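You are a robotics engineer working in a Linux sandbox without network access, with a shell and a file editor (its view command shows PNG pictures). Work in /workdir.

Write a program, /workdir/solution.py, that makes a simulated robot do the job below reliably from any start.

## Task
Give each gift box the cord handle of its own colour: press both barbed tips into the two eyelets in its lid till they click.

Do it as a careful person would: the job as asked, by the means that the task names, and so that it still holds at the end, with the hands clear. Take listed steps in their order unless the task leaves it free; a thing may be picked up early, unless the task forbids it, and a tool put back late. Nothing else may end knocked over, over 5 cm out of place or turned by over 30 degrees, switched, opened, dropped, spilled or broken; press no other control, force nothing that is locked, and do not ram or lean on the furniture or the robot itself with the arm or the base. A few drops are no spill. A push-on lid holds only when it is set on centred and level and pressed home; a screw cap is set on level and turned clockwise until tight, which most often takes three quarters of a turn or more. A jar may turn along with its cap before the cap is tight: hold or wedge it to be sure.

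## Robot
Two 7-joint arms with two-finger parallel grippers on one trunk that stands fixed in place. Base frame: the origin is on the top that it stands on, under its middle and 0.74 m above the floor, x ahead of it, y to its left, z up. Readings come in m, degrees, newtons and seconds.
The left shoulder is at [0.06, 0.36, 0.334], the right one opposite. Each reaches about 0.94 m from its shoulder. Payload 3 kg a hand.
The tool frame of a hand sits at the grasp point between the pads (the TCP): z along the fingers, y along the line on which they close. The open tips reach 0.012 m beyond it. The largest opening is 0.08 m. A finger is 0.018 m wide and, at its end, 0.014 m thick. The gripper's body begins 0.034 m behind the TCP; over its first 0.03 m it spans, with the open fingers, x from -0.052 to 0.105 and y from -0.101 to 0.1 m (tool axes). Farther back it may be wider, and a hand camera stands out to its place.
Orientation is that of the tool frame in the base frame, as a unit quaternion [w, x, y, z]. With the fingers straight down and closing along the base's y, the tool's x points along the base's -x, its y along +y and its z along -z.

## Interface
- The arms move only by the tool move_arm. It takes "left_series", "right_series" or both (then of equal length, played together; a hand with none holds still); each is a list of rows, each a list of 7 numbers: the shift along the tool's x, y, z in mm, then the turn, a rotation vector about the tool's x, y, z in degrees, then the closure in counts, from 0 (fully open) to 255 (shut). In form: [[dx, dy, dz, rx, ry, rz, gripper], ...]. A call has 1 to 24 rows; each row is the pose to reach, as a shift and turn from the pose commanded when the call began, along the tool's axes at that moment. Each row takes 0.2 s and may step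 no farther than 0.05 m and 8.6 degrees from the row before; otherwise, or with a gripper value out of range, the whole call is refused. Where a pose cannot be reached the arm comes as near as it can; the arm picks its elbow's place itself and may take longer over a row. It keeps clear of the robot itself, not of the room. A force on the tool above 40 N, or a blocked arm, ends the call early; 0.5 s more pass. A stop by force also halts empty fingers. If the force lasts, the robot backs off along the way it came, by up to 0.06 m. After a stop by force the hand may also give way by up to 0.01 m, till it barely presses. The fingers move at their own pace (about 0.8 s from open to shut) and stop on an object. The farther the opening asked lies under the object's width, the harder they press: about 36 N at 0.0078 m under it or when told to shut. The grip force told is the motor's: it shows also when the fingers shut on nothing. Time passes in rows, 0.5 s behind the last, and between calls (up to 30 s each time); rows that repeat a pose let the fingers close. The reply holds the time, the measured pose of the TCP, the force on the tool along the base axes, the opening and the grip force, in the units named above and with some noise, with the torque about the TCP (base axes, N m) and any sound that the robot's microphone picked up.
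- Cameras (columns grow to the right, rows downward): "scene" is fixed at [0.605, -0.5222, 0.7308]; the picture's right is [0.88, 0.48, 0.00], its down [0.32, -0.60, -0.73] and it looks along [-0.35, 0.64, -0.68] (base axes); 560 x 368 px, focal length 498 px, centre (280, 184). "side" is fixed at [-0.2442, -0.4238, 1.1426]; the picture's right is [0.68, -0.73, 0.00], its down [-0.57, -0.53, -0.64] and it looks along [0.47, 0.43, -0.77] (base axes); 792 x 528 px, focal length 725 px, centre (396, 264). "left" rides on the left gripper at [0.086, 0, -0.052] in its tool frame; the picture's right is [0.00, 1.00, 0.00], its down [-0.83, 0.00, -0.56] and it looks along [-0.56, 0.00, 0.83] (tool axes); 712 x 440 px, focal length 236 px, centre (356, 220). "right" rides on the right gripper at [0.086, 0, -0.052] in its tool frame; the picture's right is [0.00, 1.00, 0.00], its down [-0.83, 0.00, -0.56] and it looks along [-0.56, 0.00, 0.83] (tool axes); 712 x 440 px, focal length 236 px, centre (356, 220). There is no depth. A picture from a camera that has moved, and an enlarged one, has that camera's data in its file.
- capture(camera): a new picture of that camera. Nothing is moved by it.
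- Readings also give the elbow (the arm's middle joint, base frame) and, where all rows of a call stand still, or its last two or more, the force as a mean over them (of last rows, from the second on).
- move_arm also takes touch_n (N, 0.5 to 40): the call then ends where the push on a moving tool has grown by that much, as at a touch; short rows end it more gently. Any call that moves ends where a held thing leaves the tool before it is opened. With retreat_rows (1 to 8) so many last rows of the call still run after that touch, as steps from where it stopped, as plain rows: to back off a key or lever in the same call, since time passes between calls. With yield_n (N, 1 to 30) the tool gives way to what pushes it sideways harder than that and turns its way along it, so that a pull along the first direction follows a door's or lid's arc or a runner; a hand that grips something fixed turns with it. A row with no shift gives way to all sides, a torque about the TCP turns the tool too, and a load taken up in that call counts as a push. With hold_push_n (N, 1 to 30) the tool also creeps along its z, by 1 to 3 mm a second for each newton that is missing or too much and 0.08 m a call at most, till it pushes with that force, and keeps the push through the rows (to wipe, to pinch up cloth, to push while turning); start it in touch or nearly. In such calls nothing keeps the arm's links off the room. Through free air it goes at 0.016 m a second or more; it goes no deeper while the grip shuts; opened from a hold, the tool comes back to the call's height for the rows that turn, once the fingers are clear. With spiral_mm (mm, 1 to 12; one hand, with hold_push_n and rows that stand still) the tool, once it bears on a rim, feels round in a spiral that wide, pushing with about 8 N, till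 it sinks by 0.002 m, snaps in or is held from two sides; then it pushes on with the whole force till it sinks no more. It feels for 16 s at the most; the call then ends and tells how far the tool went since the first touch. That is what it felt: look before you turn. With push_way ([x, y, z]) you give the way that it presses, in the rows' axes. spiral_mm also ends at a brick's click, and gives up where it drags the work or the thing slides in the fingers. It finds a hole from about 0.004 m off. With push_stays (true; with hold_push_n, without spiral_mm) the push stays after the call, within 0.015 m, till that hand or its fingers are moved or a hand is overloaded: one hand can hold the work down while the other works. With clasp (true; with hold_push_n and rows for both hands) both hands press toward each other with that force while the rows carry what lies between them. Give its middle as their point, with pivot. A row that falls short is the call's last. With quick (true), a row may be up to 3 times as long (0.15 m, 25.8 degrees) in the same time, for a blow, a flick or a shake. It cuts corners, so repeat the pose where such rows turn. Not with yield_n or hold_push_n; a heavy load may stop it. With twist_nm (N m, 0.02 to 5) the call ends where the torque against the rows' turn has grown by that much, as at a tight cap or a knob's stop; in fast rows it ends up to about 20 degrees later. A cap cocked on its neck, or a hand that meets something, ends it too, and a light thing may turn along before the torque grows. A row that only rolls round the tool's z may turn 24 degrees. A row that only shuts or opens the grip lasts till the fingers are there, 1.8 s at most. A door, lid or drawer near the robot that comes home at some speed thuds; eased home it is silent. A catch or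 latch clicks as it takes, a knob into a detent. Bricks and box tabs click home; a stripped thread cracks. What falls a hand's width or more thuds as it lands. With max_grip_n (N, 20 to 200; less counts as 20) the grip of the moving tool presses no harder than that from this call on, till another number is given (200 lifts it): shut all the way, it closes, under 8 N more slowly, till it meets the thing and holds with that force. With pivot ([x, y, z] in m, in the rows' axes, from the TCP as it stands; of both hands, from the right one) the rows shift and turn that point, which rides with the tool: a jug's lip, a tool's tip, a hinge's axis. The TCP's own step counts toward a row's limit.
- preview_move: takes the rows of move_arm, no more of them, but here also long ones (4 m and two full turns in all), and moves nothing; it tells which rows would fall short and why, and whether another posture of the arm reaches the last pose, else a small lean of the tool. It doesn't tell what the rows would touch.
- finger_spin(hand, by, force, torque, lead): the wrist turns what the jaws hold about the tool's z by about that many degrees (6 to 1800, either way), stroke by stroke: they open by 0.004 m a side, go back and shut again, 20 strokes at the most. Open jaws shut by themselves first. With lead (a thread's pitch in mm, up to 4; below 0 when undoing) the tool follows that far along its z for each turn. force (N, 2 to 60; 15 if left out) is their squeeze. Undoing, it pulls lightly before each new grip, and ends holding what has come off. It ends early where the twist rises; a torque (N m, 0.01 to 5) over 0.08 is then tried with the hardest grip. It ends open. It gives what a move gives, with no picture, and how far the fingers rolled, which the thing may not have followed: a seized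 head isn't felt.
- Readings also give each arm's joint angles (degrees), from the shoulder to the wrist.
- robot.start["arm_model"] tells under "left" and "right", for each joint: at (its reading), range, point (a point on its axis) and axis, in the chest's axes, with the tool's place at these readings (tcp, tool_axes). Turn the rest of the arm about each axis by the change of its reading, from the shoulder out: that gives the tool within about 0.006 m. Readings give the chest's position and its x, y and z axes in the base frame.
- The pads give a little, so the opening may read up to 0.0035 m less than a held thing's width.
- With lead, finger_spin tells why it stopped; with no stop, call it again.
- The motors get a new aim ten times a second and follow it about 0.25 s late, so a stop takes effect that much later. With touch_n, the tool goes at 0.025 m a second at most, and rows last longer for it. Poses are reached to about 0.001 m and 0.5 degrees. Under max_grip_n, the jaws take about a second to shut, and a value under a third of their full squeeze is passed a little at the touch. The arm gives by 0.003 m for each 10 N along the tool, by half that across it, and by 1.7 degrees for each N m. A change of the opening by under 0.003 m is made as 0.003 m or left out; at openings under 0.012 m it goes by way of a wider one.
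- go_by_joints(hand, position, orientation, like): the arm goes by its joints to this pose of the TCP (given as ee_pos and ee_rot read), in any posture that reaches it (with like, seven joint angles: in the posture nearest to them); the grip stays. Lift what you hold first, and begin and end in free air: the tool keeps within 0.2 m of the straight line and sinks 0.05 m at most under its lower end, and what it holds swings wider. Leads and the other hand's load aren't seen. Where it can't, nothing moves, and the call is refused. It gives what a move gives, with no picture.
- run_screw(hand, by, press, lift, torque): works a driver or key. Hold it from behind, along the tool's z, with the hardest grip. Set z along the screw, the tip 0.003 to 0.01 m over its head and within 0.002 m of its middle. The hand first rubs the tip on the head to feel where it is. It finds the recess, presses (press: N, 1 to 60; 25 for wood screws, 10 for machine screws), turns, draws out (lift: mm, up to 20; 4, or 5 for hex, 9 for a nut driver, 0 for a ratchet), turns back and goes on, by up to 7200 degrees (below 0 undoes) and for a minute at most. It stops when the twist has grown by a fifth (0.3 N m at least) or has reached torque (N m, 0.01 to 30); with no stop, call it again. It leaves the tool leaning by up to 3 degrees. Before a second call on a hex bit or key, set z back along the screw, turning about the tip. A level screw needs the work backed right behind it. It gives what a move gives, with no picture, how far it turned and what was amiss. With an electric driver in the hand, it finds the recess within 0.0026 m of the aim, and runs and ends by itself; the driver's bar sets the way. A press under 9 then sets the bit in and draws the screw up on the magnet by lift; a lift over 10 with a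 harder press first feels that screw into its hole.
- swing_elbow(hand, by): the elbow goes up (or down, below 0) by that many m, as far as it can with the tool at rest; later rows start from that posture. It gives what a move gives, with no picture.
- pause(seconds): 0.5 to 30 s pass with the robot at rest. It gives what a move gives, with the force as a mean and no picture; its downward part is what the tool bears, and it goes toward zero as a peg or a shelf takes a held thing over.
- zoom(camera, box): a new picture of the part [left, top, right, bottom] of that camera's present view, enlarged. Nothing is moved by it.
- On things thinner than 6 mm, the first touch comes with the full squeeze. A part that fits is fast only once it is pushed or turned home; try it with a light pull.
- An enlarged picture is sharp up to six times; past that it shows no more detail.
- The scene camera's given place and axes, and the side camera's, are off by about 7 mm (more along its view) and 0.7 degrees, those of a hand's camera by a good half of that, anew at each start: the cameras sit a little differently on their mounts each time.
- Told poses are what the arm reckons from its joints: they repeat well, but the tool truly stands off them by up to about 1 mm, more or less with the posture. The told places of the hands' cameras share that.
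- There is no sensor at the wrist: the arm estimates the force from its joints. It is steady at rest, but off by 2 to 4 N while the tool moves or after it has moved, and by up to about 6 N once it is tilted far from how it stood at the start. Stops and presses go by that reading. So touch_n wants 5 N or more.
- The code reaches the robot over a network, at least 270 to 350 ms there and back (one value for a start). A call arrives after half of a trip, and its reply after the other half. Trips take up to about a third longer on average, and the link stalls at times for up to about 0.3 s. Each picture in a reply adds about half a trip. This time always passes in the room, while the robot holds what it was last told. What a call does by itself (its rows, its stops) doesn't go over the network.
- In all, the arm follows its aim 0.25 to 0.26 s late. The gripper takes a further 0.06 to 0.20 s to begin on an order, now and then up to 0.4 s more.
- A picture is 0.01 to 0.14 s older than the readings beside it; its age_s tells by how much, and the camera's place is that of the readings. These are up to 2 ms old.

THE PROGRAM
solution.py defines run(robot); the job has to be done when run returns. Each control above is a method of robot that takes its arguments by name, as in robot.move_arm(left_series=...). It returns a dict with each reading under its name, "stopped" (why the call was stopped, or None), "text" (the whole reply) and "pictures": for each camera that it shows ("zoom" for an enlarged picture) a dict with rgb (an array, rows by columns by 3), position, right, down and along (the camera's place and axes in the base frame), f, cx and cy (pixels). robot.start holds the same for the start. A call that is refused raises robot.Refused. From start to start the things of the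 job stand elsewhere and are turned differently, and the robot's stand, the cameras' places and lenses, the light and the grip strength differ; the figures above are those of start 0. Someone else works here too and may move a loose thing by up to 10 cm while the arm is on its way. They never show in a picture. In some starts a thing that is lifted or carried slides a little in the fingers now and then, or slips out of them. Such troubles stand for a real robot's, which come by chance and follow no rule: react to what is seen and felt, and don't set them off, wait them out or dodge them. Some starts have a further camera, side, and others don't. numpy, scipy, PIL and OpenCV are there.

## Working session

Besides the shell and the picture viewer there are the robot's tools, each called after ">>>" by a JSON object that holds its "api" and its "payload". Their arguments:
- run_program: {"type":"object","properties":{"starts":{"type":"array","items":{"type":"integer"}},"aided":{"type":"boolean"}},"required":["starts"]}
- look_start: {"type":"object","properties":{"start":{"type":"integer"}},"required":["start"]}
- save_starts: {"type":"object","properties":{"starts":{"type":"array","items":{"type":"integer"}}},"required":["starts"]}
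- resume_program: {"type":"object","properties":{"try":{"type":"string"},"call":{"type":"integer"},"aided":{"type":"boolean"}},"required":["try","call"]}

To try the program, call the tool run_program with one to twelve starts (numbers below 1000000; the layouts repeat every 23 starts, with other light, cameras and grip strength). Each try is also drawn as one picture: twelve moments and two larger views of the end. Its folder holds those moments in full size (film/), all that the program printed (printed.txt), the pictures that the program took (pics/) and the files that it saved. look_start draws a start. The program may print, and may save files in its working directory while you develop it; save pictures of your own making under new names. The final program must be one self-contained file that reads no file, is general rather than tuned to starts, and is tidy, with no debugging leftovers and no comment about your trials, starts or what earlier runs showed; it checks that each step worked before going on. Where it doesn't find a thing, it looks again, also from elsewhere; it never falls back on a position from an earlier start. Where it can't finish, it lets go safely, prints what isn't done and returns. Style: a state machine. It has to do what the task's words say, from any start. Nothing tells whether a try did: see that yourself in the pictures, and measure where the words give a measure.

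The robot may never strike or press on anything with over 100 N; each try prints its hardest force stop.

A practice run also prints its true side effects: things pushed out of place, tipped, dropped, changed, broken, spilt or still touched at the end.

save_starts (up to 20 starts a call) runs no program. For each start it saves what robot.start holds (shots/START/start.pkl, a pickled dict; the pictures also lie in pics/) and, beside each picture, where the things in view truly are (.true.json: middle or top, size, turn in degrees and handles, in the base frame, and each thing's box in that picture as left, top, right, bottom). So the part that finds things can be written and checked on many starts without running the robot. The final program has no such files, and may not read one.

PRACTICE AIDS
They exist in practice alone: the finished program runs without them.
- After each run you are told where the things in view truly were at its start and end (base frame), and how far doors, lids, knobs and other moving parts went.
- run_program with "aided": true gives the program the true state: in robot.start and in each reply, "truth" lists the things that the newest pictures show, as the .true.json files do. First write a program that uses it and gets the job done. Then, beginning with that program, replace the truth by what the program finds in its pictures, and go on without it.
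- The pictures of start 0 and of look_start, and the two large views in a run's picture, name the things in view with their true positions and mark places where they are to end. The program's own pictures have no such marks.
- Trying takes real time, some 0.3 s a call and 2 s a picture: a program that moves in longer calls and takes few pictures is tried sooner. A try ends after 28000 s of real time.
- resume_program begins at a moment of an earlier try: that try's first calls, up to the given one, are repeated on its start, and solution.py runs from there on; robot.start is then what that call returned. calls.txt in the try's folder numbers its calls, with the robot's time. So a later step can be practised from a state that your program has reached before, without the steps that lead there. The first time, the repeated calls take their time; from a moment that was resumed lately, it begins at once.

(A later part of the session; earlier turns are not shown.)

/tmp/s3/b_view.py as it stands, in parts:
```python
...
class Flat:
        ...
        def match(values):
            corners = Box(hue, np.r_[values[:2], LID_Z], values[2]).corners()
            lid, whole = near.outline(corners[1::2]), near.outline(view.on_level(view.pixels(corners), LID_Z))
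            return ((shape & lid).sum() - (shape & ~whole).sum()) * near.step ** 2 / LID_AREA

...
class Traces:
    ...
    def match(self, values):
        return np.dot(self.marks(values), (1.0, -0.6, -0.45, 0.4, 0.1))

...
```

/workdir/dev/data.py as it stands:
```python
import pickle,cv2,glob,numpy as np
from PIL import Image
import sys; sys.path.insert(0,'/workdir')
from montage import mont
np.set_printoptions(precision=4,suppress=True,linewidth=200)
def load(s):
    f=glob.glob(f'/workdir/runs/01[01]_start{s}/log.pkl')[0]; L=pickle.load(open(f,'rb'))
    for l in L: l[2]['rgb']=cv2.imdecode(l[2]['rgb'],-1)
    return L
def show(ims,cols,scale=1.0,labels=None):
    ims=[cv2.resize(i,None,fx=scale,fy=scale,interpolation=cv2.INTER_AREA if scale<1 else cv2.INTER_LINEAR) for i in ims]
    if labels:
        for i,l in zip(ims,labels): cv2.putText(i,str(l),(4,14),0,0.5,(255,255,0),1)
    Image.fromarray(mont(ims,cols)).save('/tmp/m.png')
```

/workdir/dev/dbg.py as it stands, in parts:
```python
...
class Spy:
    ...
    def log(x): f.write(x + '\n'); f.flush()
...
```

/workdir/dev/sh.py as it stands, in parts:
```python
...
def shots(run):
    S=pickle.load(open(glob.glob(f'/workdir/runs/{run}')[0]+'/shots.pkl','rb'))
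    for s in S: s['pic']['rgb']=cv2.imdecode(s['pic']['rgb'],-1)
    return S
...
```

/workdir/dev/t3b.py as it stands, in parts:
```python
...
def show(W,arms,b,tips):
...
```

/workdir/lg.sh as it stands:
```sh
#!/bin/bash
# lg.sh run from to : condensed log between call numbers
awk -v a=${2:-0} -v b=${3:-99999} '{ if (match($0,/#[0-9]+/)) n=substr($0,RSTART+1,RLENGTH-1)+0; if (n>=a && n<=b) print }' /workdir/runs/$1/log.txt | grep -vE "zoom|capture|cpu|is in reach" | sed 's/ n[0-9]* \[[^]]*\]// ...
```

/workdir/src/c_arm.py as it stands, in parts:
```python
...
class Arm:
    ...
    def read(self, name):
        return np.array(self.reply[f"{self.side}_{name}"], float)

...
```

>>> {"api": "run_program", "payload": {"starts": [23,34,77,28,47,48,49,50,51,52,53,55], "aided": true}}

```text
start 23: the program ran to its end; ended at 551 s after 324 calls; force stops 0; side effects: none; picture: runs/022_start23/film.png
truly, at the start (base frame, m): purple cord handle middle [0.228, 0.011, 0.003]; purple cord tip middle [0.293, 0.051, 0.007], turned -81.0 degrees; purple cord tip middle [0.302, -0.008, 0.007], turned -81.0 degrees; pink cord handle middle [0.237, -0.12, 0.003]; pink cord tip middle [0.296, -0.073, 0.007], turned -75.0 degrees; pink cord tip middle [0.312, -0.131, 0.007], turned -75.0 degrees; green cord handle middle [0.24, 0.312, 0.003]; green cord tip middle [0.316, 0.306, 0.007], turned -118.0 degrees; green cord tip middle [0.288, 0.253, 0.007], turned -118.0 degrees; green gift box middle [0.445, -0.124, 0.03], turned -117.0 degrees; purple cord spool middle [0.635, 0.53, 0.045], turned -90.0 degrees; purple gift box middle [0.449, 0.236, 0.03], turned -78.0 degrees; handle chart middle [0.613, 0.127, 0.113], turned -92.0 degrees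; pink gift box middle [0.435, 0.044, 0.03], turned -84.0 degrees; green webbing roll middle [0.625, -0.38, 0.013], turned -90.0 degrees
truly, at the end (base frame, m): purple cord handle middle [0.45, 0.248, 0.075]; purple cord tip middle [0.442, 0.272, 0.066], turned 121.0 degrees; purple cord tip middle [0.456, 0.201, 0.066], turned 63.0 degrees; pink cord handle middle [0.436, 0.03, 0.075]; pink cord tip middle [0.431, 0.079, 0.066], turned 31.0 degrees; pink cord tip middle [0.438, 0.008, 0.068], turned 144.0 degrees; green cord handle middle [0.457, -0.136, 0.071]; green cord tip middle [0.461, -0.092, 0.066], turned 127.0 degrees; green cord tip middle [0.429, -0.157, 0.066], turned -158.0 degrees
550 s ScagClumPo ScagClumPo ScagClumPo Scao ScagCLRgClumPo ScagCLRgClumPo ScagCLRgClumPo SF [2, 2, 2]

start 34: the program ran to its end; ended at 632 s after 375 calls; force stops 0; side effects: none; picture: runs/022_start34/film.png
truly, at the start (base frame, m): purple cord handle middle [0.265, 0.048, 0.003]; purple cord tip middle [0.339, 0.062, 0.007], turned -102.0 degrees; purple cord tip middle [0.326, 0.003, 0.007], turned -102.0 degrees; pink cord handle middle [0.219, -0.096, 0.003]; pink cord tip middle [0.289, -0.068, 0.007], turned -91.0 degrees; pink cord tip middle [0.288, -0.128, 0.007], turned -91.0 degrees; green cord handle middle [0.187, 0.163, 0.003]; green cord tip middle [0.261, 0.179, 0.007], turned -101.0 degrees; green cord tip middle [0.249, 0.12, 0.007], turned -101.0 degrees; green gift box middle [0.447, -0.123, 0.03], turned -80.0 degrees; handle chart middle [0.624, 0.049, 0.113], turned -87.0 degrees; pink gift box middle [0.46, 0.029, 0.03], turned -94.0 degrees; purple cord spool middle [0.635, 0.48, 0.045], turned -90.0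 degrees; purple gift box middle [0.453, 0.222, 0.03], turned -117.0 degrees; green webbing roll middle [0.625, -0.43, 0.013], turned -90.0 degrees
truly, at the end (base frame, m): purple cord handle middle [0.455, 0.243, 0.076]; purple cord tip middle [0.469, 0.255, 0.066], turned 115.0 degrees; purple cord tip middle [0.438, 0.191, 0.072], turned 41.0 degrees; pink cord handle middle [0.47, 0.034, 0.072]; pink cord tip middle [0.463, 0.065, 0.066], turned 147.0 degrees; pink cord tip middle [0.458, -0.006, 0.066], turned 54.0 degrees; green cord handle middle [0.456, -0.114, 0.075]; green cord tip middle [0.441, -0.088, 0.066], turned -162.0 degrees; green cord tip middle [0.453, -0.158, 0.066], turned 168.0 degrees
Not done: 1 of 2 tips aren't in the box at [0.46 0.22].
632 s ScagClumPkumPo ScagCLRgClumPo ScagClumPo ScagCLRgo ScagClumPo ScagCClumPkumPXPo ScagCLRgClumPXo ScScSF [1, 2, 2]

start 77: the program ran to its end; ended at 677 s after 408 calls; force stops 0; side effects: none; picture: runs/022_start77/film.png
truly, at the start (base frame, m): purple cord handle middle [0.135, -0.011, 0.003]; purple cord tip middle [0.197, 0.039, 0.006], turned -80.0 degrees; purple cord tip middle [0.208, -0.025, 0.006], turned -81.0 degrees; pink cord handle middle [0.093, -0.055, 0.003]; pink cord tip middle [0.153, -0.003, 0.006], turned -61.0 degrees; pink cord tip middle [0.164, -0.059, 0.006], turned -70.0 degrees; green cord handle middle [0.179, 0.12, 0.003]; green cord tip middle [0.242, 0.163, 0.007], turned -79.0 degrees; green cord tip middle [0.253, 0.104, 0.007], turned -79.0 degrees; purple cord spool middle [0.535, 0.53, 0.045], turned -90.0 degrees; handle chart middle [0.524, 0.123, 0.113], turned -89.0 degrees; purple gift box middle [0.352, 0.25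, 0.03], turned -96.0 degrees; pink gift box middle [0.345, 0.085, 0.03], turned -90.0 degrees; green gift box middle [0.328, -0.054, 0.03], turned -86.0 degrees
truly, at the end (base frame, m): purple cord handle middle [0.357, 0.262, 0.074]; purple cord tip middle [0.348, 0.214, 0.066], turned 163.0 degrees; purple cord tip middle [0.356, 0.286, 0.066], turned 154.0 degrees; pink cord handle middle [0.353, 0.089, 0.075]; pink cord tip middle [0.346, 0.049, 0.066], turned 62.0 degrees; pink cord tip middle [0.345, 0.121, 0.066], turned 142.0 degrees; green cord handle middle [0.314, -0.066, 0.076]; green cord tip middle [0.33, -0.09, 0.066], turned -121.0 degrees; green cord tip middle [0.325, -0.018, 0.066], turned 31.0 degrees
676 s ScagClumPo ScagCLRgClumPo ScagCLRgClumPo ScagCLRgClumPo ScagCLRgClumPo ScagCLRgo ScagCLRgo ScacagCLo ScagCLRgClumPo SF [2, 2, 2]

start 28: the program ran to its end; ended at 562 s after 334 calls; force stops 0; side effects: none; picture: runs/022_start28/film.png
truly, at the start (base frame, m): purple cord handle middle [0.163, -0.056, 0.003]; purple cord tip middle [0.212, 0.001, 0.007], turned -64.0 degrees; purple cord tip middle [0.238, -0.052, 0.007], turned -64.0 degrees; pink cord handle middle [0.031, -0.139, 0.003]; pink cord tip middle [0.1, -0.106, 0.007], turned -88.0 degrees; pink cord tip middle [0.102, -0.166, 0.007], turned -88.0 degrees; green cord handle middle [0.13, 0.116, 0.003]; green cord tip middle [0.167, 0.183, 0.007], turned -52.0 degrees; green cord tip middle [0.204, 0.136, 0.007], turned -52.0 degrees; handle chart middle [0.527, 0.024, 0.113], turned -89.0 degrees; green gift box middle [0.338, -0.206, 0.03], turned -83.0 degrees; purple cord spool middle [0.535, 0.43, 0.045], turned -90.0 degrees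; pink gift box middle [0.347, -0.05, 0.03], turned -106.0 degrees; green webbing roll middle [0.525, -0.48, 0.013], turned -90.0 degrees; purple gift box middle [0.317, 0.124, 0.03], turned -87.0 degrees
truly, at the end (base frame, m): purple cord handle middle [0.303, 0.135, 0.074]; purple cord tip middle [0.316, 0.16, 0.066], turned 14.0 degrees; purple cord tip middle [0.319, 0.088, 0.066], turned 157.0 degrees; pink cord handle middle [0.357, -0.049, 0.075]; pink cord tip middle [0.337, -0.085, 0.066], turned 104.0 degrees; pink cord tip middle [0.357, -0.015, 0.066], turned 123.0 degrees; green cord handle middle [0.354, -0.241, 0.072]; green cord tip middle [0.342, -0.242, 0.066], turned 73.0 degrees; green cord tip middle [0.334, -0.17, 0.066], turned 41.0 degrees
562 s ScagClumPo ScagClumPo ScagClumPo ScagCLRgClumPo ScagCLo ScagCLRgClumPo ScagCLRgClumPo SF [2, 2, 2]

start 47: the program ran to its end; ended at 553 s after 331 calls; force stops 0; side effects: none; picture: runs/022_start47/film.png
truly, at the start (base frame, m): purple cord handle middle [0.247, -0.017, 0.003]; purple cord tip middle [0.319, -0.015, 0.007], turned -107.0 degrees; purple cord tip middle [0.301, -0.074, 0.006], turned -107.0 degrees; pink cord handle middle [0.2, -0.2, 0.003]; pink cord tip middle [0.245, -0.138, 0.007], turned -59.0 degrees; pink cord tip middle [0.276, -0.19, 0.007], turned -59.0 degrees; green cord handle middle [0.174, -0.031, 0.003]; green cord tip middle [0.213, 0.034, 0.006], turned -59.0 degrees; green cord tip middle [0.243, -0.012, 0.007], turned -66.0 degrees; green gift box middle [0.451, -0.274, 0.03], turned -104.0 degrees; purple gift box middle [0.422, 0.1, 0.03], turned -62.0 degrees; purple cord spool middle [0.635, 0.38, 0.045], turned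 -90.0 degrees; handle chart middle [0.616, -0.127, 0.113], turned -93.0 degrees; green webbing roll middle [0.625, -0.53, 0.013], turned -90.0 degrees; pink gift box middle [0.414, -0.056, 0.03], turned -79.0 degrees
truly, at the end (base frame, m): purple cord handle middle [0.434, 0.102, 0.072]; purple cord tip middle [0.439, 0.069, 0.066], turned -173.0 degrees; purple cord tip middle [0.405, 0.132, 0.066], turned -50.0 degrees; pink cord handle middle [0.431, -0.032, 0.077]; pink cord tip middle [0.407, -0.021, 0.066], turned -128.0 degrees; pink cord tip middle [0.421, -0.091, 0.066], turned -176.0 degrees; green cord handle middle [0.457, -0.281, 0.076]; green cord tip middle [0.46, -0.239, 0.066], turned 124.0 degrees; green cord tip middle [0.443, -0.309, 0.066], turned 52.0 degrees
553 s ScagCLRgClumPo ScagCLRgClumPkumPo ScagClumPo ScagCLRgClumPo ScagClumPo ScagCLRgClumPo SF [2, 2, 2]

start 48: the program ran to its end; ended at 497 s after 303 calls; force stops 0; side effects: none; picture: runs/022_start48/film.png
truly, at the start (base frame, m): purple cord handle middle [0.226, -0.042, 0.003]; purple cord tip middle [0.286, 0.004, 0.007], turned -76.0 degrees; purple cord tip middle [0.301, -0.054, 0.007], turned -76.0 degrees; pink cord handle middle [0.263, -0.128, 0.003]; pink cord tip middle [0.334, -0.102, 0.007], turned -94.0 degrees; pink cord tip middle [0.331, -0.162, 0.007], turned -94.0 degrees; green cord handle middle [0.213, 0.154, 0.003]; green cord tip middle [0.281, 0.187, 0.007], turned -87.0 degrees; green cord tip middle [0.284, 0.127, 0.007], turned -87.0 degrees; purple gift box middle [0.468, 0.207, 0.03], turned -95.0 degrees; handle chart middle [0.623, 0.034, 0.113], turned -93.0 degrees; pink gift box middle [0.43, 0.049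, 0.03], turned -108.0 degrees; green gift box middle [0.438, -0.129, 0.03], turned -106.0 degrees; purple cord spool middle [0.635, 0.48, 0.045], turned -90.0 degrees; green webbing roll middle [0.625, -0.43, 0.013], turned -90.0 degrees
truly, at the end (base frame, m): purple cord handle middle [0.463, 0.231, 0.074]; purple cord tip middle [0.471, 0.243, 0.066], turned 151.0 degrees; purple cord tip middle [0.464, 0.171, 0.066], turned 52.0 degrees; pink cord handle middle [0.42, 0.027, 0.073]; pink cord tip middle [0.44, 0.083, 0.066], turned 98.0 degrees; pink cord tip middle [0.419, 0.014, 0.066], turned 52.0 degrees; green cord handle middle [0.45, -0.137, 0.072]; green cord tip middle [0.448, -0.094, 0.066], turned 163.0 degrees; green cord tip middle [0.428, -0.163, 0.066], turned -170.0 degrees
497 s ScagClumPo ScagCLRgClumPo ScagClumPo ScagCLRgClumPo ScagClumPo ScagCLRgClumPo SF [2, 2, 2]

start 49: the program ran to its end; ended at 497 s after 298 calls; force stops 0; side effects: none; picture: runs/022_start49/film.png
truly, at the start (base frame, m): purple cord handle middle [0.209, 0.035, 0.003]; purple cord tip middle [0.265, 0.085, 0.007], turned -72.0 degrees; purple cord tip middle [0.284, 0.029, 0.007], turned -72.0 degrees; pink cord handle middle [0.202, -0.114, 0.003]; pink cord tip middle [0.278, -0.105, 0.007], turned -106.0 degrees; pink cord tip middle [0.261, -0.162, 0.007], turned -106.0 degrees; green cord handle middle [0.189, 0.175, 0.003]; green cord tip middle [0.262, 0.195, 0.007], turned -99.0 degrees; green cord tip middle [0.253, 0.135, 0.007], turned -99.0 degrees; purple gift box middle [0.44, 0.228, 0.03], turned -110.0 degrees; handle chart middle [0.61, -0.008, 0.113], turned -87.0 degrees; green gift box middle [0.425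, -0.196, 0.03], turned -94.0 degrees; purple cord spool middle [0.635, 0.48, 0.045], turned -90.0 degrees; pink gift box middle [0.416, 0.037, 0.03], turned -120.0 degrees; green webbing roll middle [0.625, -0.43, 0.013], turned -90.0 degrees
truly, at the end (base frame, m): purple cord handle middle [0.44, 0.222, 0.075]; purple cord tip middle [0.427, 0.195, 0.066], turned -152.0 degrees; purple cord tip middle [0.452, 0.263, 0.066], turned 11.0 degrees; pink cord handle middle [0.43, 0.061, 0.073]; pink cord tip middle [0.398, 0.007, 0.066], turned -152.0 degrees; pink cord tip middle [0.433, 0.069, 0.066], turned -30.0 degrees; green cord handle middle [0.444, -0.167, 0.081]; green cord tip middle [0.428, -0.16, 0.066], turned -142.0 degrees; green cord tip middle [0.423, -0.232, 0.066], turned -171.0 degrees
497 s ScagClumPo ScagClumPo ScagClumPo ScagClumPXPo ScagClumPkumPo ScagCLRgClumPo SF [2, 2, 2]

start 50: the program ran to its end; ended at 537 s after 299 calls; force stops 0; side effects: none; picture: runs/022_start50/film.png
truly, at the start (base frame, m): purple cord handle middle [0.278, -0.085, 0.003]; purple cord tip middle [0.343, -0.045, 0.007], turned -82.0 degrees; purple cord tip middle [0.351, -0.105, 0.007], turned -82.0 degrees; pink cord handle middle [0.226, -0.205, 0.003]; pink cord tip middle [0.284, -0.156, 0.007], turned -72.0 degrees; pink cord tip middle [0.302, -0.213, 0.007], turned -72.0 degrees; green cord handle middle [0.181, 0.021, 0.003]; green cord tip middle [0.254, 0.043, 0.007], turned -96.0 degrees; green cord tip middle [0.247, -0.017, 0.007], turned -96.0 degrees; purple gift box middle [0.421, 0.095, 0.03], turned -95.0 degrees; green webbing roll middle [0.625, -0.53, 0.013], turned -90.0 degrees; green gift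 box middle [0.432, -0.234, 0.03], turned -76.0 degrees; pink gift box middle [0.431, -0.077, 0.03], turned -92.0 degrees; handle chart middle [0.617, -0.124, 0.113], turned -94.0 degrees; purple cord spool middle [0.635, 0.38, 0.045], turned -90.0 degrees
truly, at the end (base frame, m): purple cord handle middle [0.424, 0.09, 0.075]; purple cord tip middle [0.418, 0.059, 0.066], turned -53.0 degrees; purple cord tip middle [0.424, 0.13, 0.066], turned 9.0 degrees; pink cord handle middle [0.44, -0.085, 0.074]; pink cord tip middle [0.43, -0.113, 0.066], turned -13.0 degrees; pink cord tip middle [0.432, -0.041, 0.066], turned 118.0 degrees; green cord handle middle [0.433, -0.22, 0.075]; green cord tip middle [0.441, -0.269, 0.066], turned 167.0 degrees; green cord tip middle [0.423, -0.199, 0.066], turned -21.0 degrees
537 s ScagClumPo ScagClumPo ScagCLRgCCClumPo ScagCLRgClumPo ScagClumPo ScagClumPo SF [2, 2, 2]

start 51: the program ran to its end; ended at 639 s after 361 calls; force stops 0; side effects: none; picture: runs/022_start51/film.png
truly, at the start (base frame, m): purple cord handle middle [0.163, -0.056, 0.003]; purple cord tip middle [0.212, 0.002, 0.007], turned -64.0 degrees; purple cord tip middle [0.238, -0.052, 0.007], turned -64.0 degrees; pink cord handle middle [0.032, -0.139, 0.003]; pink cord tip middle [0.1, -0.106, 0.007], turned -88.0 degrees; pink cord tip middle [0.102, -0.166, 0.007], turned -88.0 degrees; green cord handle middle [0.13, 0.116, 0.003]; green cord tip middle [0.167, 0.183, 0.007], turned -52.0 degrees; green cord tip middle [0.204, 0.136, 0.007], turned -52.0 degrees; purple cord spool middle [0.535, 0.43, 0.045], turned -90.0 degrees; handle chart middle [0.527, 0.024, 0.113], turned -89.0 degrees; green gift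 box middle [0.338, -0.206, 0.03], turned -83.0 degrees; pink gift box middle [0.347, -0.05, 0.03], turned -106.0 degrees; purple gift box middle [0.317, 0.124, 0.03], turned -87.0 degrees
truly, at the end (base frame, m): purple cord handle middle [0.297, 0.135, 0.075]; purple cord tip middle [0.316, 0.16, 0.066], turned -9.0 degrees; purple cord tip middle [0.319, 0.088, 0.066], turned 162.0 degrees; pink cord handle middle [0.357, -0.053, 0.076]; pink cord tip middle [0.337, -0.084, 0.066], turned 142.0 degrees; pink cord tip middle [0.356, -0.015, 0.066], turned 31.0 degrees; green cord handle middle [0.36, -0.238, 0.072]; green cord tip middle [0.343, -0.242, 0.066], turned 122.0 degrees; green cord tip middle [0.334, -0.17, 0.066], turned 38.0 degrees
638 s ScagClumPo ScagClumPo ScagClumPo ScagCLRgClumPo ScagCLo ScacacagCLo ScagCLRgClumPo ScagCLRgClumPo SF [2, 2, 2]

start 52: the program ran to its end; ended at 572 s after 339 calls; force stops 0; side effects: none; picture: runs/022_start52/film.png
truly, at the start (base frame, m): purple cord handle middle [0.263, -0.09, 0.003]; purple cord tip middle [0.338, -0.092, 0.007], turned -115.0 degrees; purple cord tip middle [0.313, -0.147, 0.007], turned -115.0 degrees; pink cord handle middle [0.137, -0.154, 0.003]; pink cord tip middle [0.208, -0.126, 0.007], turned -92.0 degrees; pink cord tip middle [0.206, -0.186, 0.007], turned -92.0 degrees; green cord handle middle [0.257, 0.071, 0.003]; green cord tip middle [0.331, 0.086, 0.007], turned -102.0 degrees; green cord tip middle [0.319, 0.027, 0.007], turned -102.0 degrees; purple gift box middle [0.449, 0.097, 0.03], turned -68.0 degrees; handle chart middle [0.618, 0.012, 0.113], turned -92.0 degrees; green gift box middle [0.406, -0.279, 0.03], turned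 -93.0 degrees; purple cord spool middle [0.635, 0.38, 0.045], turned -90.0 degrees; pink gift box middle [0.439, -0.093, 0.03], turned -71.0 degrees; green webbing roll middle [0.625, -0.53, 0.013], turned -90.0 degrees
truly, at the end (base frame, m): purple cord handle middle [0.445, 0.11, 0.075]; purple cord tip middle [0.436, 0.13, 0.066], turned -176.0 degrees; purple cord tip middle [0.462, 0.063, 0.066], turned 63.0 degrees; pink cord handle middle [0.444, -0.119, 0.073]; pink cord tip middle [0.427, -0.059, 0.066], turned 17.0 degrees; pink cord tip middle [0.451, -0.127, 0.066], turned -54.0 degrees; green cord handle middle [0.396, -0.244, 0.072]; green cord tip middle [0.404, -0.315, 0.066], turned -140.0 degrees; green cord tip middle [0.408, -0.243, 0.066], turned 153.0 degrees
572 s ScagClumPXPo ScagClumPo ScagCLRgClumPo ScagClumPo ScagCLo ScagCLRgClumPo ScagClumPo SF [2, 2, 2]

start 53: the program ran to its end; ended at 519 s after 296 calls; force stops 0; side effects: none; picture: runs/022_start53/film.png
truly, at the start (base frame, m): purple cord handle middle [0.292, 0.016, 0.003]; purple cord tip middle [0.339, 0.076, 0.007], turned -62.0 degrees; purple cord tip middle [0.368, 0.023, 0.007], turned -62.0 degrees; pink cord handle middle [0.258, -0.194, 0.003]; pink cord tip middle [0.307, -0.135, 0.007], turned -63.0 degrees; pink cord tip middle [0.334, -0.189, 0.007], turned -63.0 degrees; green cord handle middle [0.136, 0.13, 0.003]; green cord tip middle [0.211, 0.143, 0.007], turned -104.0 degrees; green cord tip middle [0.197, 0.084, 0.007], turned -104.0 degrees; handle chart middle [0.624, 0.035, 0.113], turned -91.0 degrees; purple cord spool middle [0.635, 0.48, 0.045], turned -90.0 degrees; purple gift box middle [0.422,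 0.166, 0.03], turned -99.0 degrees; green gift box middle [0.429, -0.172, 0.03], turned -111.0 degrees; pink gift box middle [0.456, 0.008, 0.03], turned -94.0 degrees
truly, at the end (base frame, m): purple cord handle middle [0.427, 0.171, 0.075]; purple cord tip middle [0.416, 0.131, 0.066], turned 159.0 degrees; purple cord tip middle [0.428, 0.202, 0.066], turned -98.0 degrees; pink cord handle middle [0.463, 0.015, 0.077]; pink cord tip middle [0.454, -0.029, 0.066], turned 19.0 degrees; pink cord tip middle [0.459, 0.044, 0.066], turned 119.0 degrees; green cord handle middle [0.437, -0.164, 0.074]; green cord tip middle [0.417, -0.206, 0.066], turned 172.0 degrees; green cord tip middle [0.442, -0.14, 0.068], turned -50.0 degrees
519 s ScagClumPo ScagClumPo ScagCLRgClumPo ScagClumPo ScagCLRgClumPo ScagClumPo SF [2, 2, 2]

start 55: the program ran to its end; ended at 559 s after 318 calls; force stops 0; side effects: none; picture: runs/022_start55/film.png
truly, at the start (base frame, m): purple cord handle middle [0.32, -0.095, 0.003]; purple cord tip middle [0.377, -0.045, 0.007], turned -72.0 degrees; purple cord tip middle [0.395, -0.102, 0.007], turned -72.0 degrees; pink cord handle middle [0.195, -0.179, 0.003]; pink cord tip middle [0.247, -0.124, 0.007], turned -66.0 degrees; pink cord tip middle [0.271, -0.179, 0.007], turned -66.0 degrees; green cord handle middle [0.154, 0.114, 0.003]; green cord tip middle [0.229, 0.104, 0.007], turned -120.0 degrees; green cord tip middle [0.199, 0.053, 0.007], turned -120.0 degrees; green gift box middle [0.421, -0.229, 0.03], turned -70.0 degrees; handle chart middle [0.618, 0.031, 0.113], turned -90.0 degrees; purple gift box middle [0.45, 0.166, 0.03], turned -116.0 degrees; purple cord spool middle [0.635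, 0.43, 0.045], turned -90.0 degrees; pink gift box middle [0.453, -0.005, 0.03], turned -93.0 degrees; green webbing roll middle [0.625, -0.48, 0.013], turned -90.0 degrees
truly, at the end (base frame, m): purple cord handle middle [0.453, 0.14, 0.075]; purple cord tip middle [0.465, 0.198, 0.066], turned 32.0 degrees; purple cord tip middle [0.434, 0.133, 0.066], turned -55.0 degrees; pink cord handle middle [0.454, -0.02, 0.075]; pink cord tip middle [0.454, 0.031, 0.066], turned 118.0 degrees; pink cord tip middle [0.451, -0.041, 0.066], turned 62.0 degrees; green cord handle middle [0.427, -0.221, 0.076]; green cord tip middle [0.408, -0.196, 0.066], turned 178.0 degrees; green cord tip middle [0.433, -0.263, 0.066], turned 174.0 degrees
558 s ScagClumPo ScagClumPo ScacagCLRgClumPo ScagCLRgClumPo ScagCLRgClumPo ScagCLRgClumPo SF [2, 2, 2]
```

```bash
cd /workdir && ./lg.sh 022_start34 335 375 210; grep -n "^regrip" -A9 runs/022_start34/log.txt | grep -B9 let_go | head -30
```

```text
 hold [20.9467 -0.4381 31.0486] 39.1 -> [21.0979 -1.1881 31.2152] 39.1
press @565.6 #335
 #336 568.1 move_arm r -> [0.4305 0.177 0.0958] F [-1.3 2.1 1.2] w 0.0105 q [ -7. 63. 60. 114. -146. 26. 94.]
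 #337 569.3 move_arm r -> [0.4303 0.1773 0.0936] F [-0.6 1.3 1.1] w 0.0105 q [ -8. 64. 60. 114. -146. 27. 92.]
 #338 570.7 move_arm r -> [0.4306 0.1773 0.0916] F [-0.3 1.3 1.5] w 0.0105 q [ -8. 65. 60. 114. -146. 27. 93.]
 #339 572.0 move_arm r -> [0.4305 0.1775 0.0898] F [-0.9 1.8 3.7] w 0.0105 q [ -8. 65. 60. 114. -147. 27. 93.]
 #340 573.3 move_arm r -> [0.4305 0.1773 0.0884] F [-1. 1.5 7.2] w 0.0105 q [ -8. 65. 60. 114. -147. 27. 93.]
 #341 574.5 move_arm r -> [0.4306 0.1775 0.0866] F [-1.1 1.2 10. ] w 0.0105 q [ -8. 66. 60. 114. -148. 27. 93.]
 #342 575.8 move_arm r -> [0.4306 0.1775 0.0861] F [-0.1 0.3 16.7] w 0.0105 q [ -8. 66. 60. 114. -148. 27. 93.]
 #343 577.0 move_arm r -> [0.4302 0.1776 0.0855] F [ 0. -1. 22.2] w 0.0105 q [ -8. 66. 60. 114. -149. 28. 93.]
 #344 578.2 move_arm r -> [0.4302 0.1774 0.0846] F [-0.2 -1.5 27.4] w 0.0105 q [ -8. 66. 60. 114. -149. 28. 93.]
 #345 579.5 move_arm r -> [0.4304 0.1776 0.0847] F [0.4 1.9 8.4] w 0.0105 q [ -8. 66. 60. 113. -148. 27. 93.]
 eyelet [0.4364 0.1862 0.0605] felt 0.0619
reseat @579.5 #345
 #346 581.6 move_arm r -> [0.4305 0.1776 0.0848] F [-0.2 1.3 1.8] w 0.0177 q [ -8. 66. 60. 113. -147. 27. 92.]
 hold [21.0979 -1.1881 31.2152] 39.1 -> [19.4537 -1.0438 32.1722] 39.1
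 #348 583.9 move_arm r -> [0.4304 0.1769 0.0878] F [ 0.2 1.7 -0.1] w 0.0177 q [ -8. 66. 60. 114. -148. 28. 93.]
 #349 585.8 move_arm r -> [0.4289 0.177 0.0888] F [-1.6 0.5 3.3] w 0.0000 q [ -9. 66. 61. 114. -148. 28. 93.]
 eyelet [0.4363 0.1863 0.0605] felt 0.0619
let_go @585.8 #349
 #350 587.6 move_arm r -> [0.4294 0.1766 0.0876] F [-1.2 1.3 1.9] w 0.0279 q [ -9. 66. 61. 114. -148. 28. 93.]
 #351 589.7 move_arm r -> [0.4066 0.1364 0.1501] F [-0.2 1.2 -0.5] w 0.0279 q [ -20. 58. 69. 126. -143. 28. 91.]
 #352 590.9 move_arm r -> [0.4063 0.1368 0.201 ] F [-0.1 1.7 -0.5] w 0.0279 q [ -23. 51. 73. 127. -133. 25. 87.]
survey @590.9 #352
 #353 593.7 go_by_joints r -> [0.5418 0.0287 0.6018] F [ 2. 2.2 -2. ] w 0.0279 q [ 11. -8. 37. 105. -59. 57. 65.]
 #354 596.5 go_by_joints r -> [ 0.3635 -0. 0.4213] F [-1.6 -0.7 1. ] w 0.0279 q [ 40. -7. 4. 112. 14. 90. 41.]
 #356 599.3 go_by_joints r -> [0.3027 0.1999 0.3213] F [-0.4 -0.7 0.2] w 0.0279 q [60. 17. 2. 97. 17. 77. 56.]
 #358 602.6 go_by_joints r -> [ 0.3028 -0.2006 0.3217] F [-1.5 -0.1 0.4] w 0.0279 q [ 19. -35. 7. 151. 13. 82. 21.]
 #360 606.6 go_by_joints r -> [0.483 0.1504 0.3419] F [-1.3 -1.2 1.8] w 0.0279 q [45. 31. 1. 72. 14. 91. 44.]
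 #362 610.0 go_by_joints r -> [ 0.4829 -0.1509 0.3418] F [-1. 0.7 0.6] w 0.0279 q [ 30. -2. -7. 118. 8. 83. 21.]
 boxes -70 [0.4602 0.2241] 62.2 [0 1] m2; -16 [0.4603 0.0311] 86.3 [1 1] m2; 123 [ 0.4467 -0.1221] 98.4 [1 1] m1
 tips 
choose @610.0 #363
 #364 612.8 go_by_joints r -> [ 0.2995 -0.3601 0.6855] F [ 0.1 -0.2 0.2] w 0.0279 q [ 0. -40. -0. 100. 0. 120. 0.]
 plan right hue -70 cost 1.3 first [ 0.433 0.179 0.178 60. 46.934] last [ 0.411 0.142 0.152 60. 46.934] about 0
survey @612.8 #364
 #365 615.3 go_by_joints l -> [0.3625 0.0002 0.4213] F [1.9 1.3 0.7] w 0.0279 q [ 43. -7. 1. 112. 14. 90. 42.]
 #367 618.2 go_by_joints l -> [0.3031 0.2004 0.3216] F [ 1.1 -0.2 0. ] w 0.0279 q [ 19. -35. 7. 151. 13. 82. 21.]
 #369 621.9 go_by_joints l -> [ 0.3024 -0.2001 0.3212] F [0.9 1.3 1.8] w 0.0279 q [58. 17. 4. 97. 17. 77. 56.]
 #371 624.7 go_by_joints l -> [0.4831 0.1505 0.3417] F [0.1 0.5 0.1] w 0.0279 q [ 34. -2. -11. 117. 7. 83. 21.]
 #373 628.0 go_by_joints l -> [ 0.4824 -0.1501 0.3418] F [1.4 1.3 0.5] w 0.0279 q [45. 30. 2. 73. 14. 91. 45.]
 boxes -70 [0.4559 0.2216] 62.2 [0 1] m10; -16 [0.4603 0.0311] 86.3 [1 1] m2; 123 [ 0.4467 -0.1221] 98.4 [1 1] m1
 tips 
choose @628.0 #374
 #375 632.0 go_by_joints l -> [0.299 0.3599 0.6856] F [1.3 1.1 0.4] w 0.0279 q [ 0. -40. -0. 100. 0. 120. -0.]
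 plan right hue -70 cost 1.3 first [ 0.433 0.179 0.178 60. 46.934] last [ 0.411 0.142 0.152 60. 46.934] about 0
survey @632.0 #375
 boxes -70 [0.4559 0.2216] 62.2 [0 1] m18; -16 [0.4603 0.0311] 86.3 [1 1] m2; 123 [ 0.4467 -0.1221] 98.4 [1 1] m1
 tips 
finish @632.0 #375
184-  cpu 0.7
--
345:regrip @337.9 #189
346-    #190 339.5 move_arm l n3 [  0.    0.    0.    0.    0.    0.  197.6] -> [ 0.3263 -0.066   0.0175] F [-1.2  3.3  5.7] w 0.0180 q [ 56.  30.  -1. 132. -83.  15. -54.]
347-    #191 340.9 move_arm l n3 [  0.4   1.3   1.8   0.4  13.5  -0.1 197.6] -> [ 0.3267 -0.0682  0.0177] F [0.5 3.5 7.2] w 0.0180 q [  63.   30.   -3.  131. -101.   26.  -32.]
348-  cpu 0.0
349-grasp @340.9 #191
350-    #192 342.8 move_arm l n3 [  0.   0.   0.   0.   0.   0. 255.] -> [ 0.3261 -0.0691  0.0186] F [-1.7  2.   9.2] w 0.0018 q [  63.   30.   -3.  132. -101.   26.  -32.]
351-  cpu 0.0
352-let_go @342.8 #192
```

```bash
cd /workdir && for r in runs/022_*; do python - $r <<'E'
import sys,re
L=open(sys.argv[1]+'/log.txt').read().split('\n')
for i,l in enumerate(L):
    if l.startswith('regrip'):
        pl=[x for x in L[i-4:i] if 'plan' in x][0]
        nxt=[x.split()[0] for x in L[i+1:i+25] if x and not x.startswith(' ')][:2]
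        rot=[x for x in L[i+1:i+4] if 'move_arm' in x][1]
        h=[x for x in L[i+1:i+12] if 'hold' in x][:1]
        print(sys.argv[1][-7:],l.split()[-1],nxt,re.search(r'\[[^\]]*\]',rot)[0],h and h[0].split('->')[1])
E
done
```

```text
start23 #187 ['grasp', 'carry'] [ -0.8   0.    1.2   0.5  50.2  -0.2 197.6]  [20.1352 -0.435  26.7233] 35.8
start23 #238 ['grasp', 'carry'] [  0.1   0.4  -2.9  -0.3  36.1  -0.3 197.6]  [18.2117  0.57   24.9081] 36.0
start23 #290 ['grasp', 'carry'] [ -0.4  -0.4   0.3  -0.2  28.8  -0.1 197.6]  [17.6652 -0.6825 29.9083] 42.8
start28 #170 ['grasp', 'carry'] [ -0.1  -0.6  -0.7  -0.1  29.   -0.1 197.6]  [15.904  -0.6525 28.9791] 43.2
start28 #249 ['grasp', 'carry'] [  0.7  -0.2   2.1  -0.2  38.3   0.1 197.6]  [20.1632  0.645  27.1245] 35.9
start28 #302 ['grasp', 'carry'] [ -1.2  -0.4  -2.1   0.1  43.3   0.2 197.6]  [15.9439 -0.585  28.2073] 43.0
start34 #99 ['grasp', 'carry'] [  0.6  -1.   -1.5   0.2  42.6   0.1 197.6]  [17.5216 -0.7425 29.1696] 42.5
start34 #189 ['grasp', 'let_go'] [  0.4   1.3   1.8   0.4  13.5  -0.1 197.6] []
start34 #315 ['grasp', 'carry'] [  0.3   0.1   1.1   0.4  21.2   0.  197.6]  [19.8842 -0.645  32.6024] 43.1
start47 #48 ['grasp', 'carry'] [  0.2  -1.4  -2.   -0.2  42.9   0.  197.6]  [16.2369 -0.5175 28.8496] 43.0
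start47 #103 ['grasp', 'carry'] [ -0.7  -0.2   1.    0.2  29.2  -0.3 197.6]  [16.1977  0.8175 27.6743] 42.7
start47 #209 ['grasp', 'carry'] [ -0.8  -0.7  -0.8   0.1  50.2   0.3 197.6]  [18.8326 -1.365  25.7403] 36.3
start47 #300 ['grasp', 'carry'] [  1.    0.1  -1.7  -0.1  36.   -0.2 197.6]  [20.2575 -0.3825 28.1326] 36.0
start48 #87 ['grasp', 'carry'] [ -0.7   1.   -1.9  -0.2  43.3   0.2 197.6]  [14.794   1.7325 25.6444] 43.0
start48 #178 ['grasp', 'carry'] [ -1.2   1.4  -0.4   0.2  22.4   0.2 197.6]  [18.7016  1.935  25.7456] 36.1
start48 #271 ['grasp', 'carry'] [ -1.7   1.   -2.1   0.1  35.7  -0.3 197.6]  [19.7587  1.0575 26.9653] 35.8
start49 #266 ['grasp', 'carry'] [  1.4   1.7   0.9  -0.2  14.2   0.4 197.6]  [22.8375  0.915  29.6982] 35.9
start50 #129 ['grasp', 'carry'] [ -1.1  -0.1   2.7  -0.   30.2   0.4 197.6]  [15.8561  0.0975 28.075 ] 43.1
start50 #188 ['grasp', 'carry'] [  0.7   0.2   0.5  -0.2  13.8   0.2 197.6]  [21.4968  0.7425 28.6355] 36.3
start51 #168 ['grasp', 'carry'] [  0.4  -0.7  -0.2  -0.2  56.7  -0.3 197.6]  [15.393  -1.3275 26.9719] 42.9
start51 #272 ['grasp', 'carry'] [ -0.9  -0.3   0.9  -0.1  38.1  -0.1 197.6]  [22.8782 -1.1175 29.9612] 36.0
start51 #329 ['grasp', 'carry'] [ -0.7  -2.5  -1.8   0.1  42.8  -0.  197.6]  [16.9827 -0.585  28.6563] 42.8
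start52 #136 ['grasp', 'carry'] [ -1.1  -0.6  -1.5   0.2  43.2   0.3 197.6]  [15.4666  0.3075 26.6322] 43.2
start52 #261 ['grasp', 'carry'] [  0.3   0.3   1.3  -0.   57.1   0.3 197.6]  [15.2967 -0.165  25.7166] 43.3
start53 #130 ['grasp', 'carry'] [  0.5  -0.3  -1.9  -0.2  36.   -0.2 197.6]  [20.7111  1.0125 28.2164] 35.6
start53 #226 ['grasp', 'carry'] [ -0.3   1.3   0.7   0.   29.   -0.  197.6]  [15.7811  1.5675 26.9378] 43.2
start55 #132 ['grasp', 'carry'] [ -0.8  -0.3  -2.2   0.1  43.1  -0.4 197.6]  [16.5283  0.555  29.4181] 43.3
start55 #184 ['grasp', 'carry'] [ -0.2   1.   -2.3   0.2  36.4   0.3 197.6]  [19.3064  1.0875 26.3441] 36.2
start55 #234 ['grasp', 'carry'] [ -0.5  -1.9  -2.2   0.   43.2  -0.4 197.6]  [15.7354 -1.125  28.2115] 43.2
start55 #287 ['grasp', 'carry'] [ -0.2   0.8  -1.5  -0.5  49.9  -0.1 197.6]  [13.334  -0.375  31.1131] 49.9
start77 #89 ['grasp', 'carry'] [ -0.3  -0.1  -1.8  -0.   36.   -0.3 197.6]  [17.9952  0.885  24.4488] 36.0
start77 #142 ['grasp', 'carry'] [ -0.2  -1.4   3.7   0.   47.6  -0.1 197.6]  [17.9733 -0.6375 30.5893] 42.9
start77 #193 ['grasp', 'carry'] [  2.   -0.7   1.4   0.   37.8   0.1 197.6]  [19.5861 -0.4125 26.9277] 35.9
start77 #243 ['grasp', 'carry'] [  0.7  -0.3   1.5   0.   35.6  -0.4 197.6]  [12.1385 -0.5175 29.3361] 50.1
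start77 #298 ['grasp', 'let_go'] [  2.9   0.1   1.2  -0.1  35.1  -0.  197.6] []
start77 #326 ['grasp', 'let_go'] [  1.4  -1.5   1.8   0.   29.2   0.2 197.6] []
start77 #376 ['grasp', 'carry'] [  1.8   0.6  -0.7  -0.1  34.9   0.3 197.6]  [16.8735  0.3825 30.233 ] 43.3
```

```bash
cd /workdir && for r in 022_start23 022_start53; do grep -B5 -A3 "snap" runs/$r/log.txt | sed 's/ n[0-9]* \[[^]]*\]//; s/q \[[^]]*\]//; s/  */ /g' | cut -c1-150 | grep -v "^--" | awk '/snap/{c++} {print}' | grep -B4 -A3 snap | grep "snap" -B2 -A3; echo ======; done
```

```text
 #65 114.1 move_arm r -> [0.4345 0.2622 0.0847] F [-0.1 -2.9 12.7] w 0.0109 
 #66 115.3 move_arm r -> [0.4344 0.2622 0.084 ] F [-0.5 -1.8 15.4] w 0.0109 
 #67 116.6 move_arm r -> [0.4346 0.2621 0.0799] F [-1.6 0.6 13. ] w 0.0109 <heard: snap>
 #68 117.9 move_arm r -> [0.4346 0.2621 0.0798] F [-2.1 -0.7 17.7] w 0.0109 
 #69 119.1 move_arm r -> [0.4347 0.2622 0.0799] F [-1.2 3. 3.2] w 0.0109 
 eyelet [0.4422 0.2715 0.0605] felt 0.0605
--
 #106 186.5 move_arm l -> [0.4266 0.0877 0.0858] F [-1. 1.9 12. ] w 0.0115 
 #107 187.9 move_arm l -> [0.4262 0.0878 0.0847] F [-1.3 1.7 16.8] w 0.0115 
 #108 189.1 move_arm l -> [0.4264 0.0878 0.0807] F [ 2.6 1.7 13.8] w 0.0115 <heard: snap>
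 #109 190.3 move_arm l -> [0.4264 0.0878 0.0807] F [ 0.8 2.7 22.5] w 0.0115 
 #110 191.6 move_arm l -> [0.4264 0.0877 0.0807] F [3.6 1.4 6.8] w 0.0115 
 eyelet [0.4301 0.0787 0.0605] felt 0.0605
--
 #146 250.0 move_arm r -> [0.4348 0.0006 0.0839] F [-4.3 0.5 11.5] w 0.0115 
 #147 251.3 move_arm r -> [0.4351 0.0007 0.0827] F [-4.8 -2. 17.8] w 0.0115 
 #148 252.5 move_arm r -> [0.4348 0.0011 0.0783] F [-4.4 0.4 15.1] w 0.0115 <heard: snap>
 #149 253.7 move_arm r -> [0.4348 0.001 0.0783] F [-5. -0.5 20.2] w 0.0115 
 #150 255.0 move_arm r -> [0.4348 0.0011 0.0784] F [-2.9 1.7 5.3] w 0.0115 
 eyelet [0.4399 0.0086 0.0605] felt 0.0605
--
 #212 372.5 move_arm r -> [ 0.4287 -0.1686 0.0856] F [-1.3 2.9 12.2] w 0.0109 
 #213 373.7 move_arm r -> [ 0.4288 -0.1684 0.0845] F [-3.3 3.4 17.1] w 0.0109 
 #214 374.9 move_arm r -> [ 0.4288 -0.1681 0.0807] F [-2.8 2.8 15.4] w 0.0109 <heard: snap>
 #215 376.2 move_arm r -> [ 0.4289 -0.168 0.0805] F [-4.4 3. 25. ] w 0.0109 
 #216 377.5 move_arm r -> [ 0.4289 -0.1678 0.0805] F [-1.5 2.4 6.3] w 0.0109 
 eyelet [ 0.4287 -0.1565 0.0605] felt 0.0605
--
 #262 451.8 move_arm r -> [0.4481 0.1941 0.0824] F [-1. 0.4 10.8] w 0.0109 
 #263 453.1 move_arm r -> [0.448 0.1939 0.0813] F [-1.6 -0.5 15.5] w 0.0109 
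 #264 454.3 move_arm r -> [0.448 0.1936 0.0769] F [-1.5 -0.9 12.7] w 0.0109 <heard: snap>
 #265 455.6 move_arm r -> [0.4479 0.1936 0.0768] F [-1.7 -1.9 17.9] w 0.0109 
 #266 456.8 move_arm r -> [0.448 0.1936 0.0769] F [-1.2 0.4 6.2] w 0.0109 
 eyelet [0.4569 0.2025 0.0605] felt 0.0605
--
 #315 534.4 move_arm l -> [ 0.4521 -0.0865 0.0879] F [-0.4 -0.6 8.1] w 0.0109 
 #316 535.7 move_arm l -> [ 0.452 -0.0865 0.0866] F [-0.7 0.7 13.2] w 0.0109 
 #317 537.0 move_arm l -> [ 0.4522 -0.0866 0.0822] F [-0.3 0.2 9.1] w 0.0109 <heard: snap>
 #318 538.3 move_arm l -> [ 0.4522 -0.0867 0.0821] F [ 0.1 2.4 15.2] w 0.0109 
 #319 539.5 move_arm l -> [ 0.4523 -0.0867 0.0822] F [0.3 0.4 4.3] w 0.0109 
 eyelet [ 0.4592 -0.0929 0.0605] felt 0.0605
======
 #61 105.6 move_arm r -> [0.4129 0.1219 0.0855] F [-0.5 3.3 8.1] w 0.0115 
 #62 106.8 move_arm r -> [0.4128 0.122 0.0841] F [-2.7 1.1 12.4] w 0.0115 
 #63 108.0 move_arm r -> [0.4129 0.1223 0.08 ] F [0.8 3.4 9.4] w 0.0115 <heard: snap>
 #64 109.2 move_arm r -> [0.4129 0.1223 0.08 ] F [-0.4 1.9 14.6] w 0.0115 
 #65 110.5 move_arm r -> [0.4127 0.1224 0.08 ] F [3. 4. 2.9] w 0.0115 
 eyelet [0.4158 0.1303 0.0605] felt 0.0605
--
 #101 172.5 move_arm l -> [0.4268 0.2109 0.085 ] F [-4.2 -0.7 8.7] w 0.0109 
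 #102 173.7 move_arm l -> [0.4265 0.211 0.0839] F [-3.5 -1.9 13.3] w 0.0109 
 #103 174.9 move_arm l -> [0.4265 0.2114 0.0812] F [-1.5 0.1 14.9] w 0.0109 <heard: snap>
 #104 176.2 move_arm l -> [0.4265 0.2114 0.0794] F [-4.2 1.4 17.9] w 0.0109 
 #105 177.4 move_arm l -> [0.4263 0.2113 0.0795] F [1. 0. 2.9] w 0.0109 
 eyelet [0.4283 0.201 0.0605] felt 0.0605
--
 #155 278.4 move_arm r -> [ 0.4185 -0.2171 0.0857] F [-3.2 4.6 14.9] w 0.0109 
 #156 279.6 move_arm r -> [ 0.4185 -0.217 0.0845] F [-5.4 4.5 21.1] w 0.0109 
 #157 280.8 move_arm r -> [ 0.4184 -0.2169 0.0802] F [-3.1 4.3 16.2] w 0.0109 <heard: snap>
 #158 282.1 move_arm r -> [ 0.4185 -0.2169 0.0802] F [-4.8 3.5 24.4] w 0.0109 
 #159 283.3 move_arm r -> [ 0.4185 -0.2168 0.0802] F [-0.2 5.7 8.5] w 0.0109 
 eyelet [ 0.4158 -0.2069 0.0605] felt 0.0605
--
 #198 346.7 move_arm l -> [ 0.4343 -0.1345 0.0846] F [-3.2 0.4 13.4] w 0.0109 
 #199 347.9 move_arm l -> [ 0.4342 -0.1348 0.0832] F [-3.7 1.5 17.9] w 0.0109 
 #200 349.2 move_arm l -> [ 0.4343 -0.1349 0.0801] F [-3. 0.8 17.1] w 0.0109 <heard: snap>
 #201 350.4 move_arm l -> [ 0.4343 -0.1349 0.08 ] F [-3.9 2.1 22.3] w 0.0109 
 #202 351.6 move_arm l -> [ 0.4344 -0.135 0.0804] F [-0.6 -1.5 3.6] w 0.0109 
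 eyelet [ 0.4419 -0.1401 0.0605] felt 0.0605
--
 #251 446.6 move_arm l -> [ 0.4478 -0.0215 0.0866] F [-2.6 -0.1 9.7] w 0.0109 
 #252 447.8 move_arm l -> [ 0.4475 -0.0214 0.0849] F [-2.2 0.8 14.6] w 0.0109 
 #253 449.0 move_arm l -> [ 0.4477 -0.0213 0.0812] F [-2.8 1.2 11.9] w 0.0109 <heard: snap>
 #254 450.2 move_arm l -> [ 0.4477 -0.0211 0.0811] F [-3.3 1.4 17.6] w 0.0109 
 #255 451.5 move_arm l -> [ 0.4478 -0.0212 0.0812] F [-3.7 1.7 5.8] w 0.0109 
 eyelet [ 0.4544 -0.0299 0.0605] felt 0.0605
--
 #288 502.6 move_arm r -> [0.4522 0.0363 0.0851] F [2.4 1.7 5.7] w 0.0109 
 #289 503.8 move_arm r -> [0.4524 0.0361 0.0838] F [0.2 2.9 9.8] w 0.0109 
 #290 505.0 move_arm r -> [0.4523 0.0361 0.0801] F [1.2 1.5 7.6] w 0.0109 <heard: snap>
 #291 506.2 move_arm r -> [0.4522 0.0361 0.0785] F [ 1. 2. 10.] w 0.0109 
 #292 507.4 move_arm r -> [0.4522 0.0361 0.0785] F [1.6 2.3 6.2] w 0.0109 
 eyelet [0.4584 0.044 0.0605] felt 0.0605
======
```

```bash
cd /workdir && cat dev/sh.py; python dev/sh.py 022_start53 3 0.7 "186<=n<=205"
```

```text
import sys,pickle,cv2,numpy as np,glob
sys.path.insert(0,'/workdir/dev')
from data import show
def shots(run):
    S=pickle.load(open(glob.glob(f'/workdir/runs/{run}')[0]+'/shots.pkl','rb'))
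    for s in S: s['pic']['rgb']=cv2.imdecode(s['pic']['rgb'],-1)
    return S
if __name__=='__main__':
    # sh.py run cols scale filter(expr on s)
    S=[s for s in shots(sys.argv[1]) if eval(sys.argv[4],dict(s,np=np,r=s['args'][1] if s['args'] else 0))]
    show([s['pic']['rgb'] for s in S],int(sys.argv[2]),float(sys.argv[3]),['%d %s'%(s['n'],s['state']) for s in S]); print(len(S))
5
```

View /tmp/m.png

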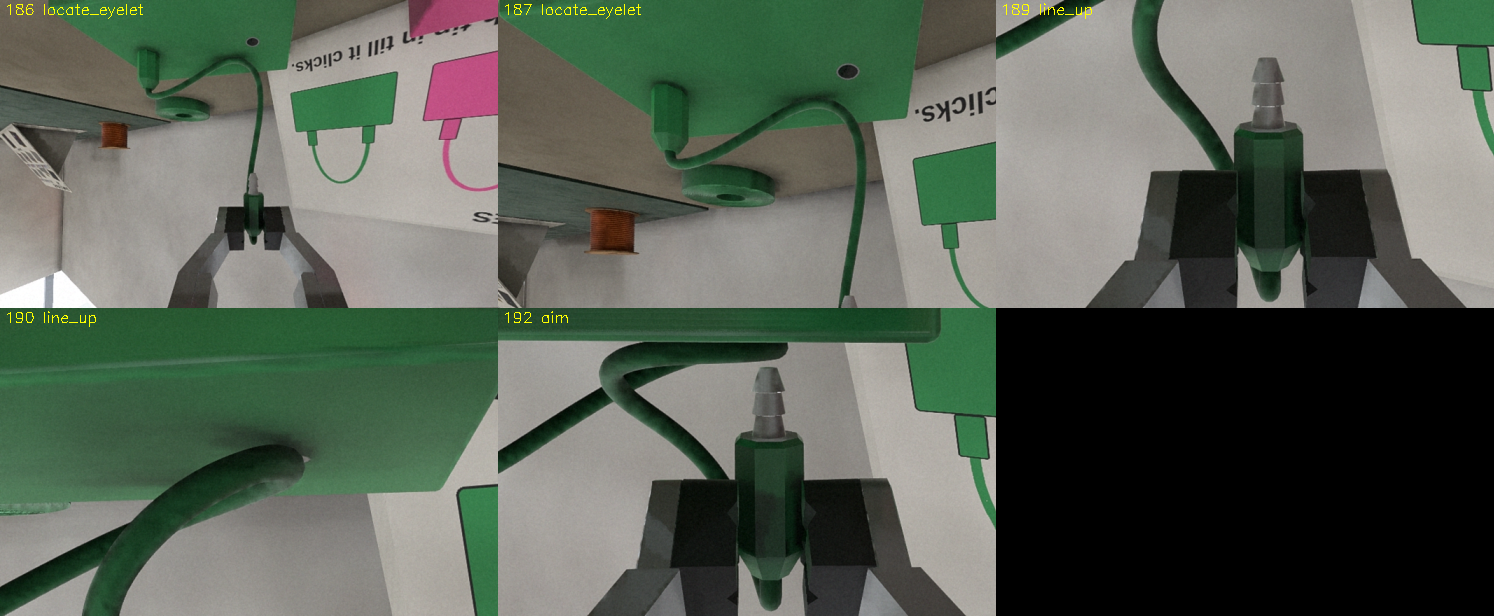

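```bash
cd /workdir && cat > /tmp/a.py <<'E'
import sys,re,glob; sys.path.insert(0,'/workdir/dev')
from sh import *
ims=[];lab=[]
extra={'022_start23':[140]}
for d in sorted(glob.glob('/workdir/runs/02*')):
    run=d.split('/')[-1]
    L=[l for l in open(d+'/log.txt') if re.match(r'[a-z_]+ @',l)]
    ns=[int(L[i-1].split('#')[1]) for i,l in enumerate(L) if l.startswith('reseat') and L[i-2].startswith('aim')]+extra.get(run,[])
    if not ns: continue
    S=shots(run)
    for n in ns:
        a=[s for s in S if s['state']=='line_up' and s['n']<=n+2][-1]; b=[s for s in S if s['state']=='aim' and s['n']<=n+2][-1]
        sd=[x[3] for x in a['boxes'] if x[0]==a['hue']][0]
        ims+=[a['pic']['rgb'],b['pic']['rgb']]; lab+=['%s %d seated%d'%(run,a['n'],sum(sd)),'%d'%b['n']]
show(ims,6,0.42,lab); print(len(ims))
E
python /tmp/a.py
```

```text
26
```

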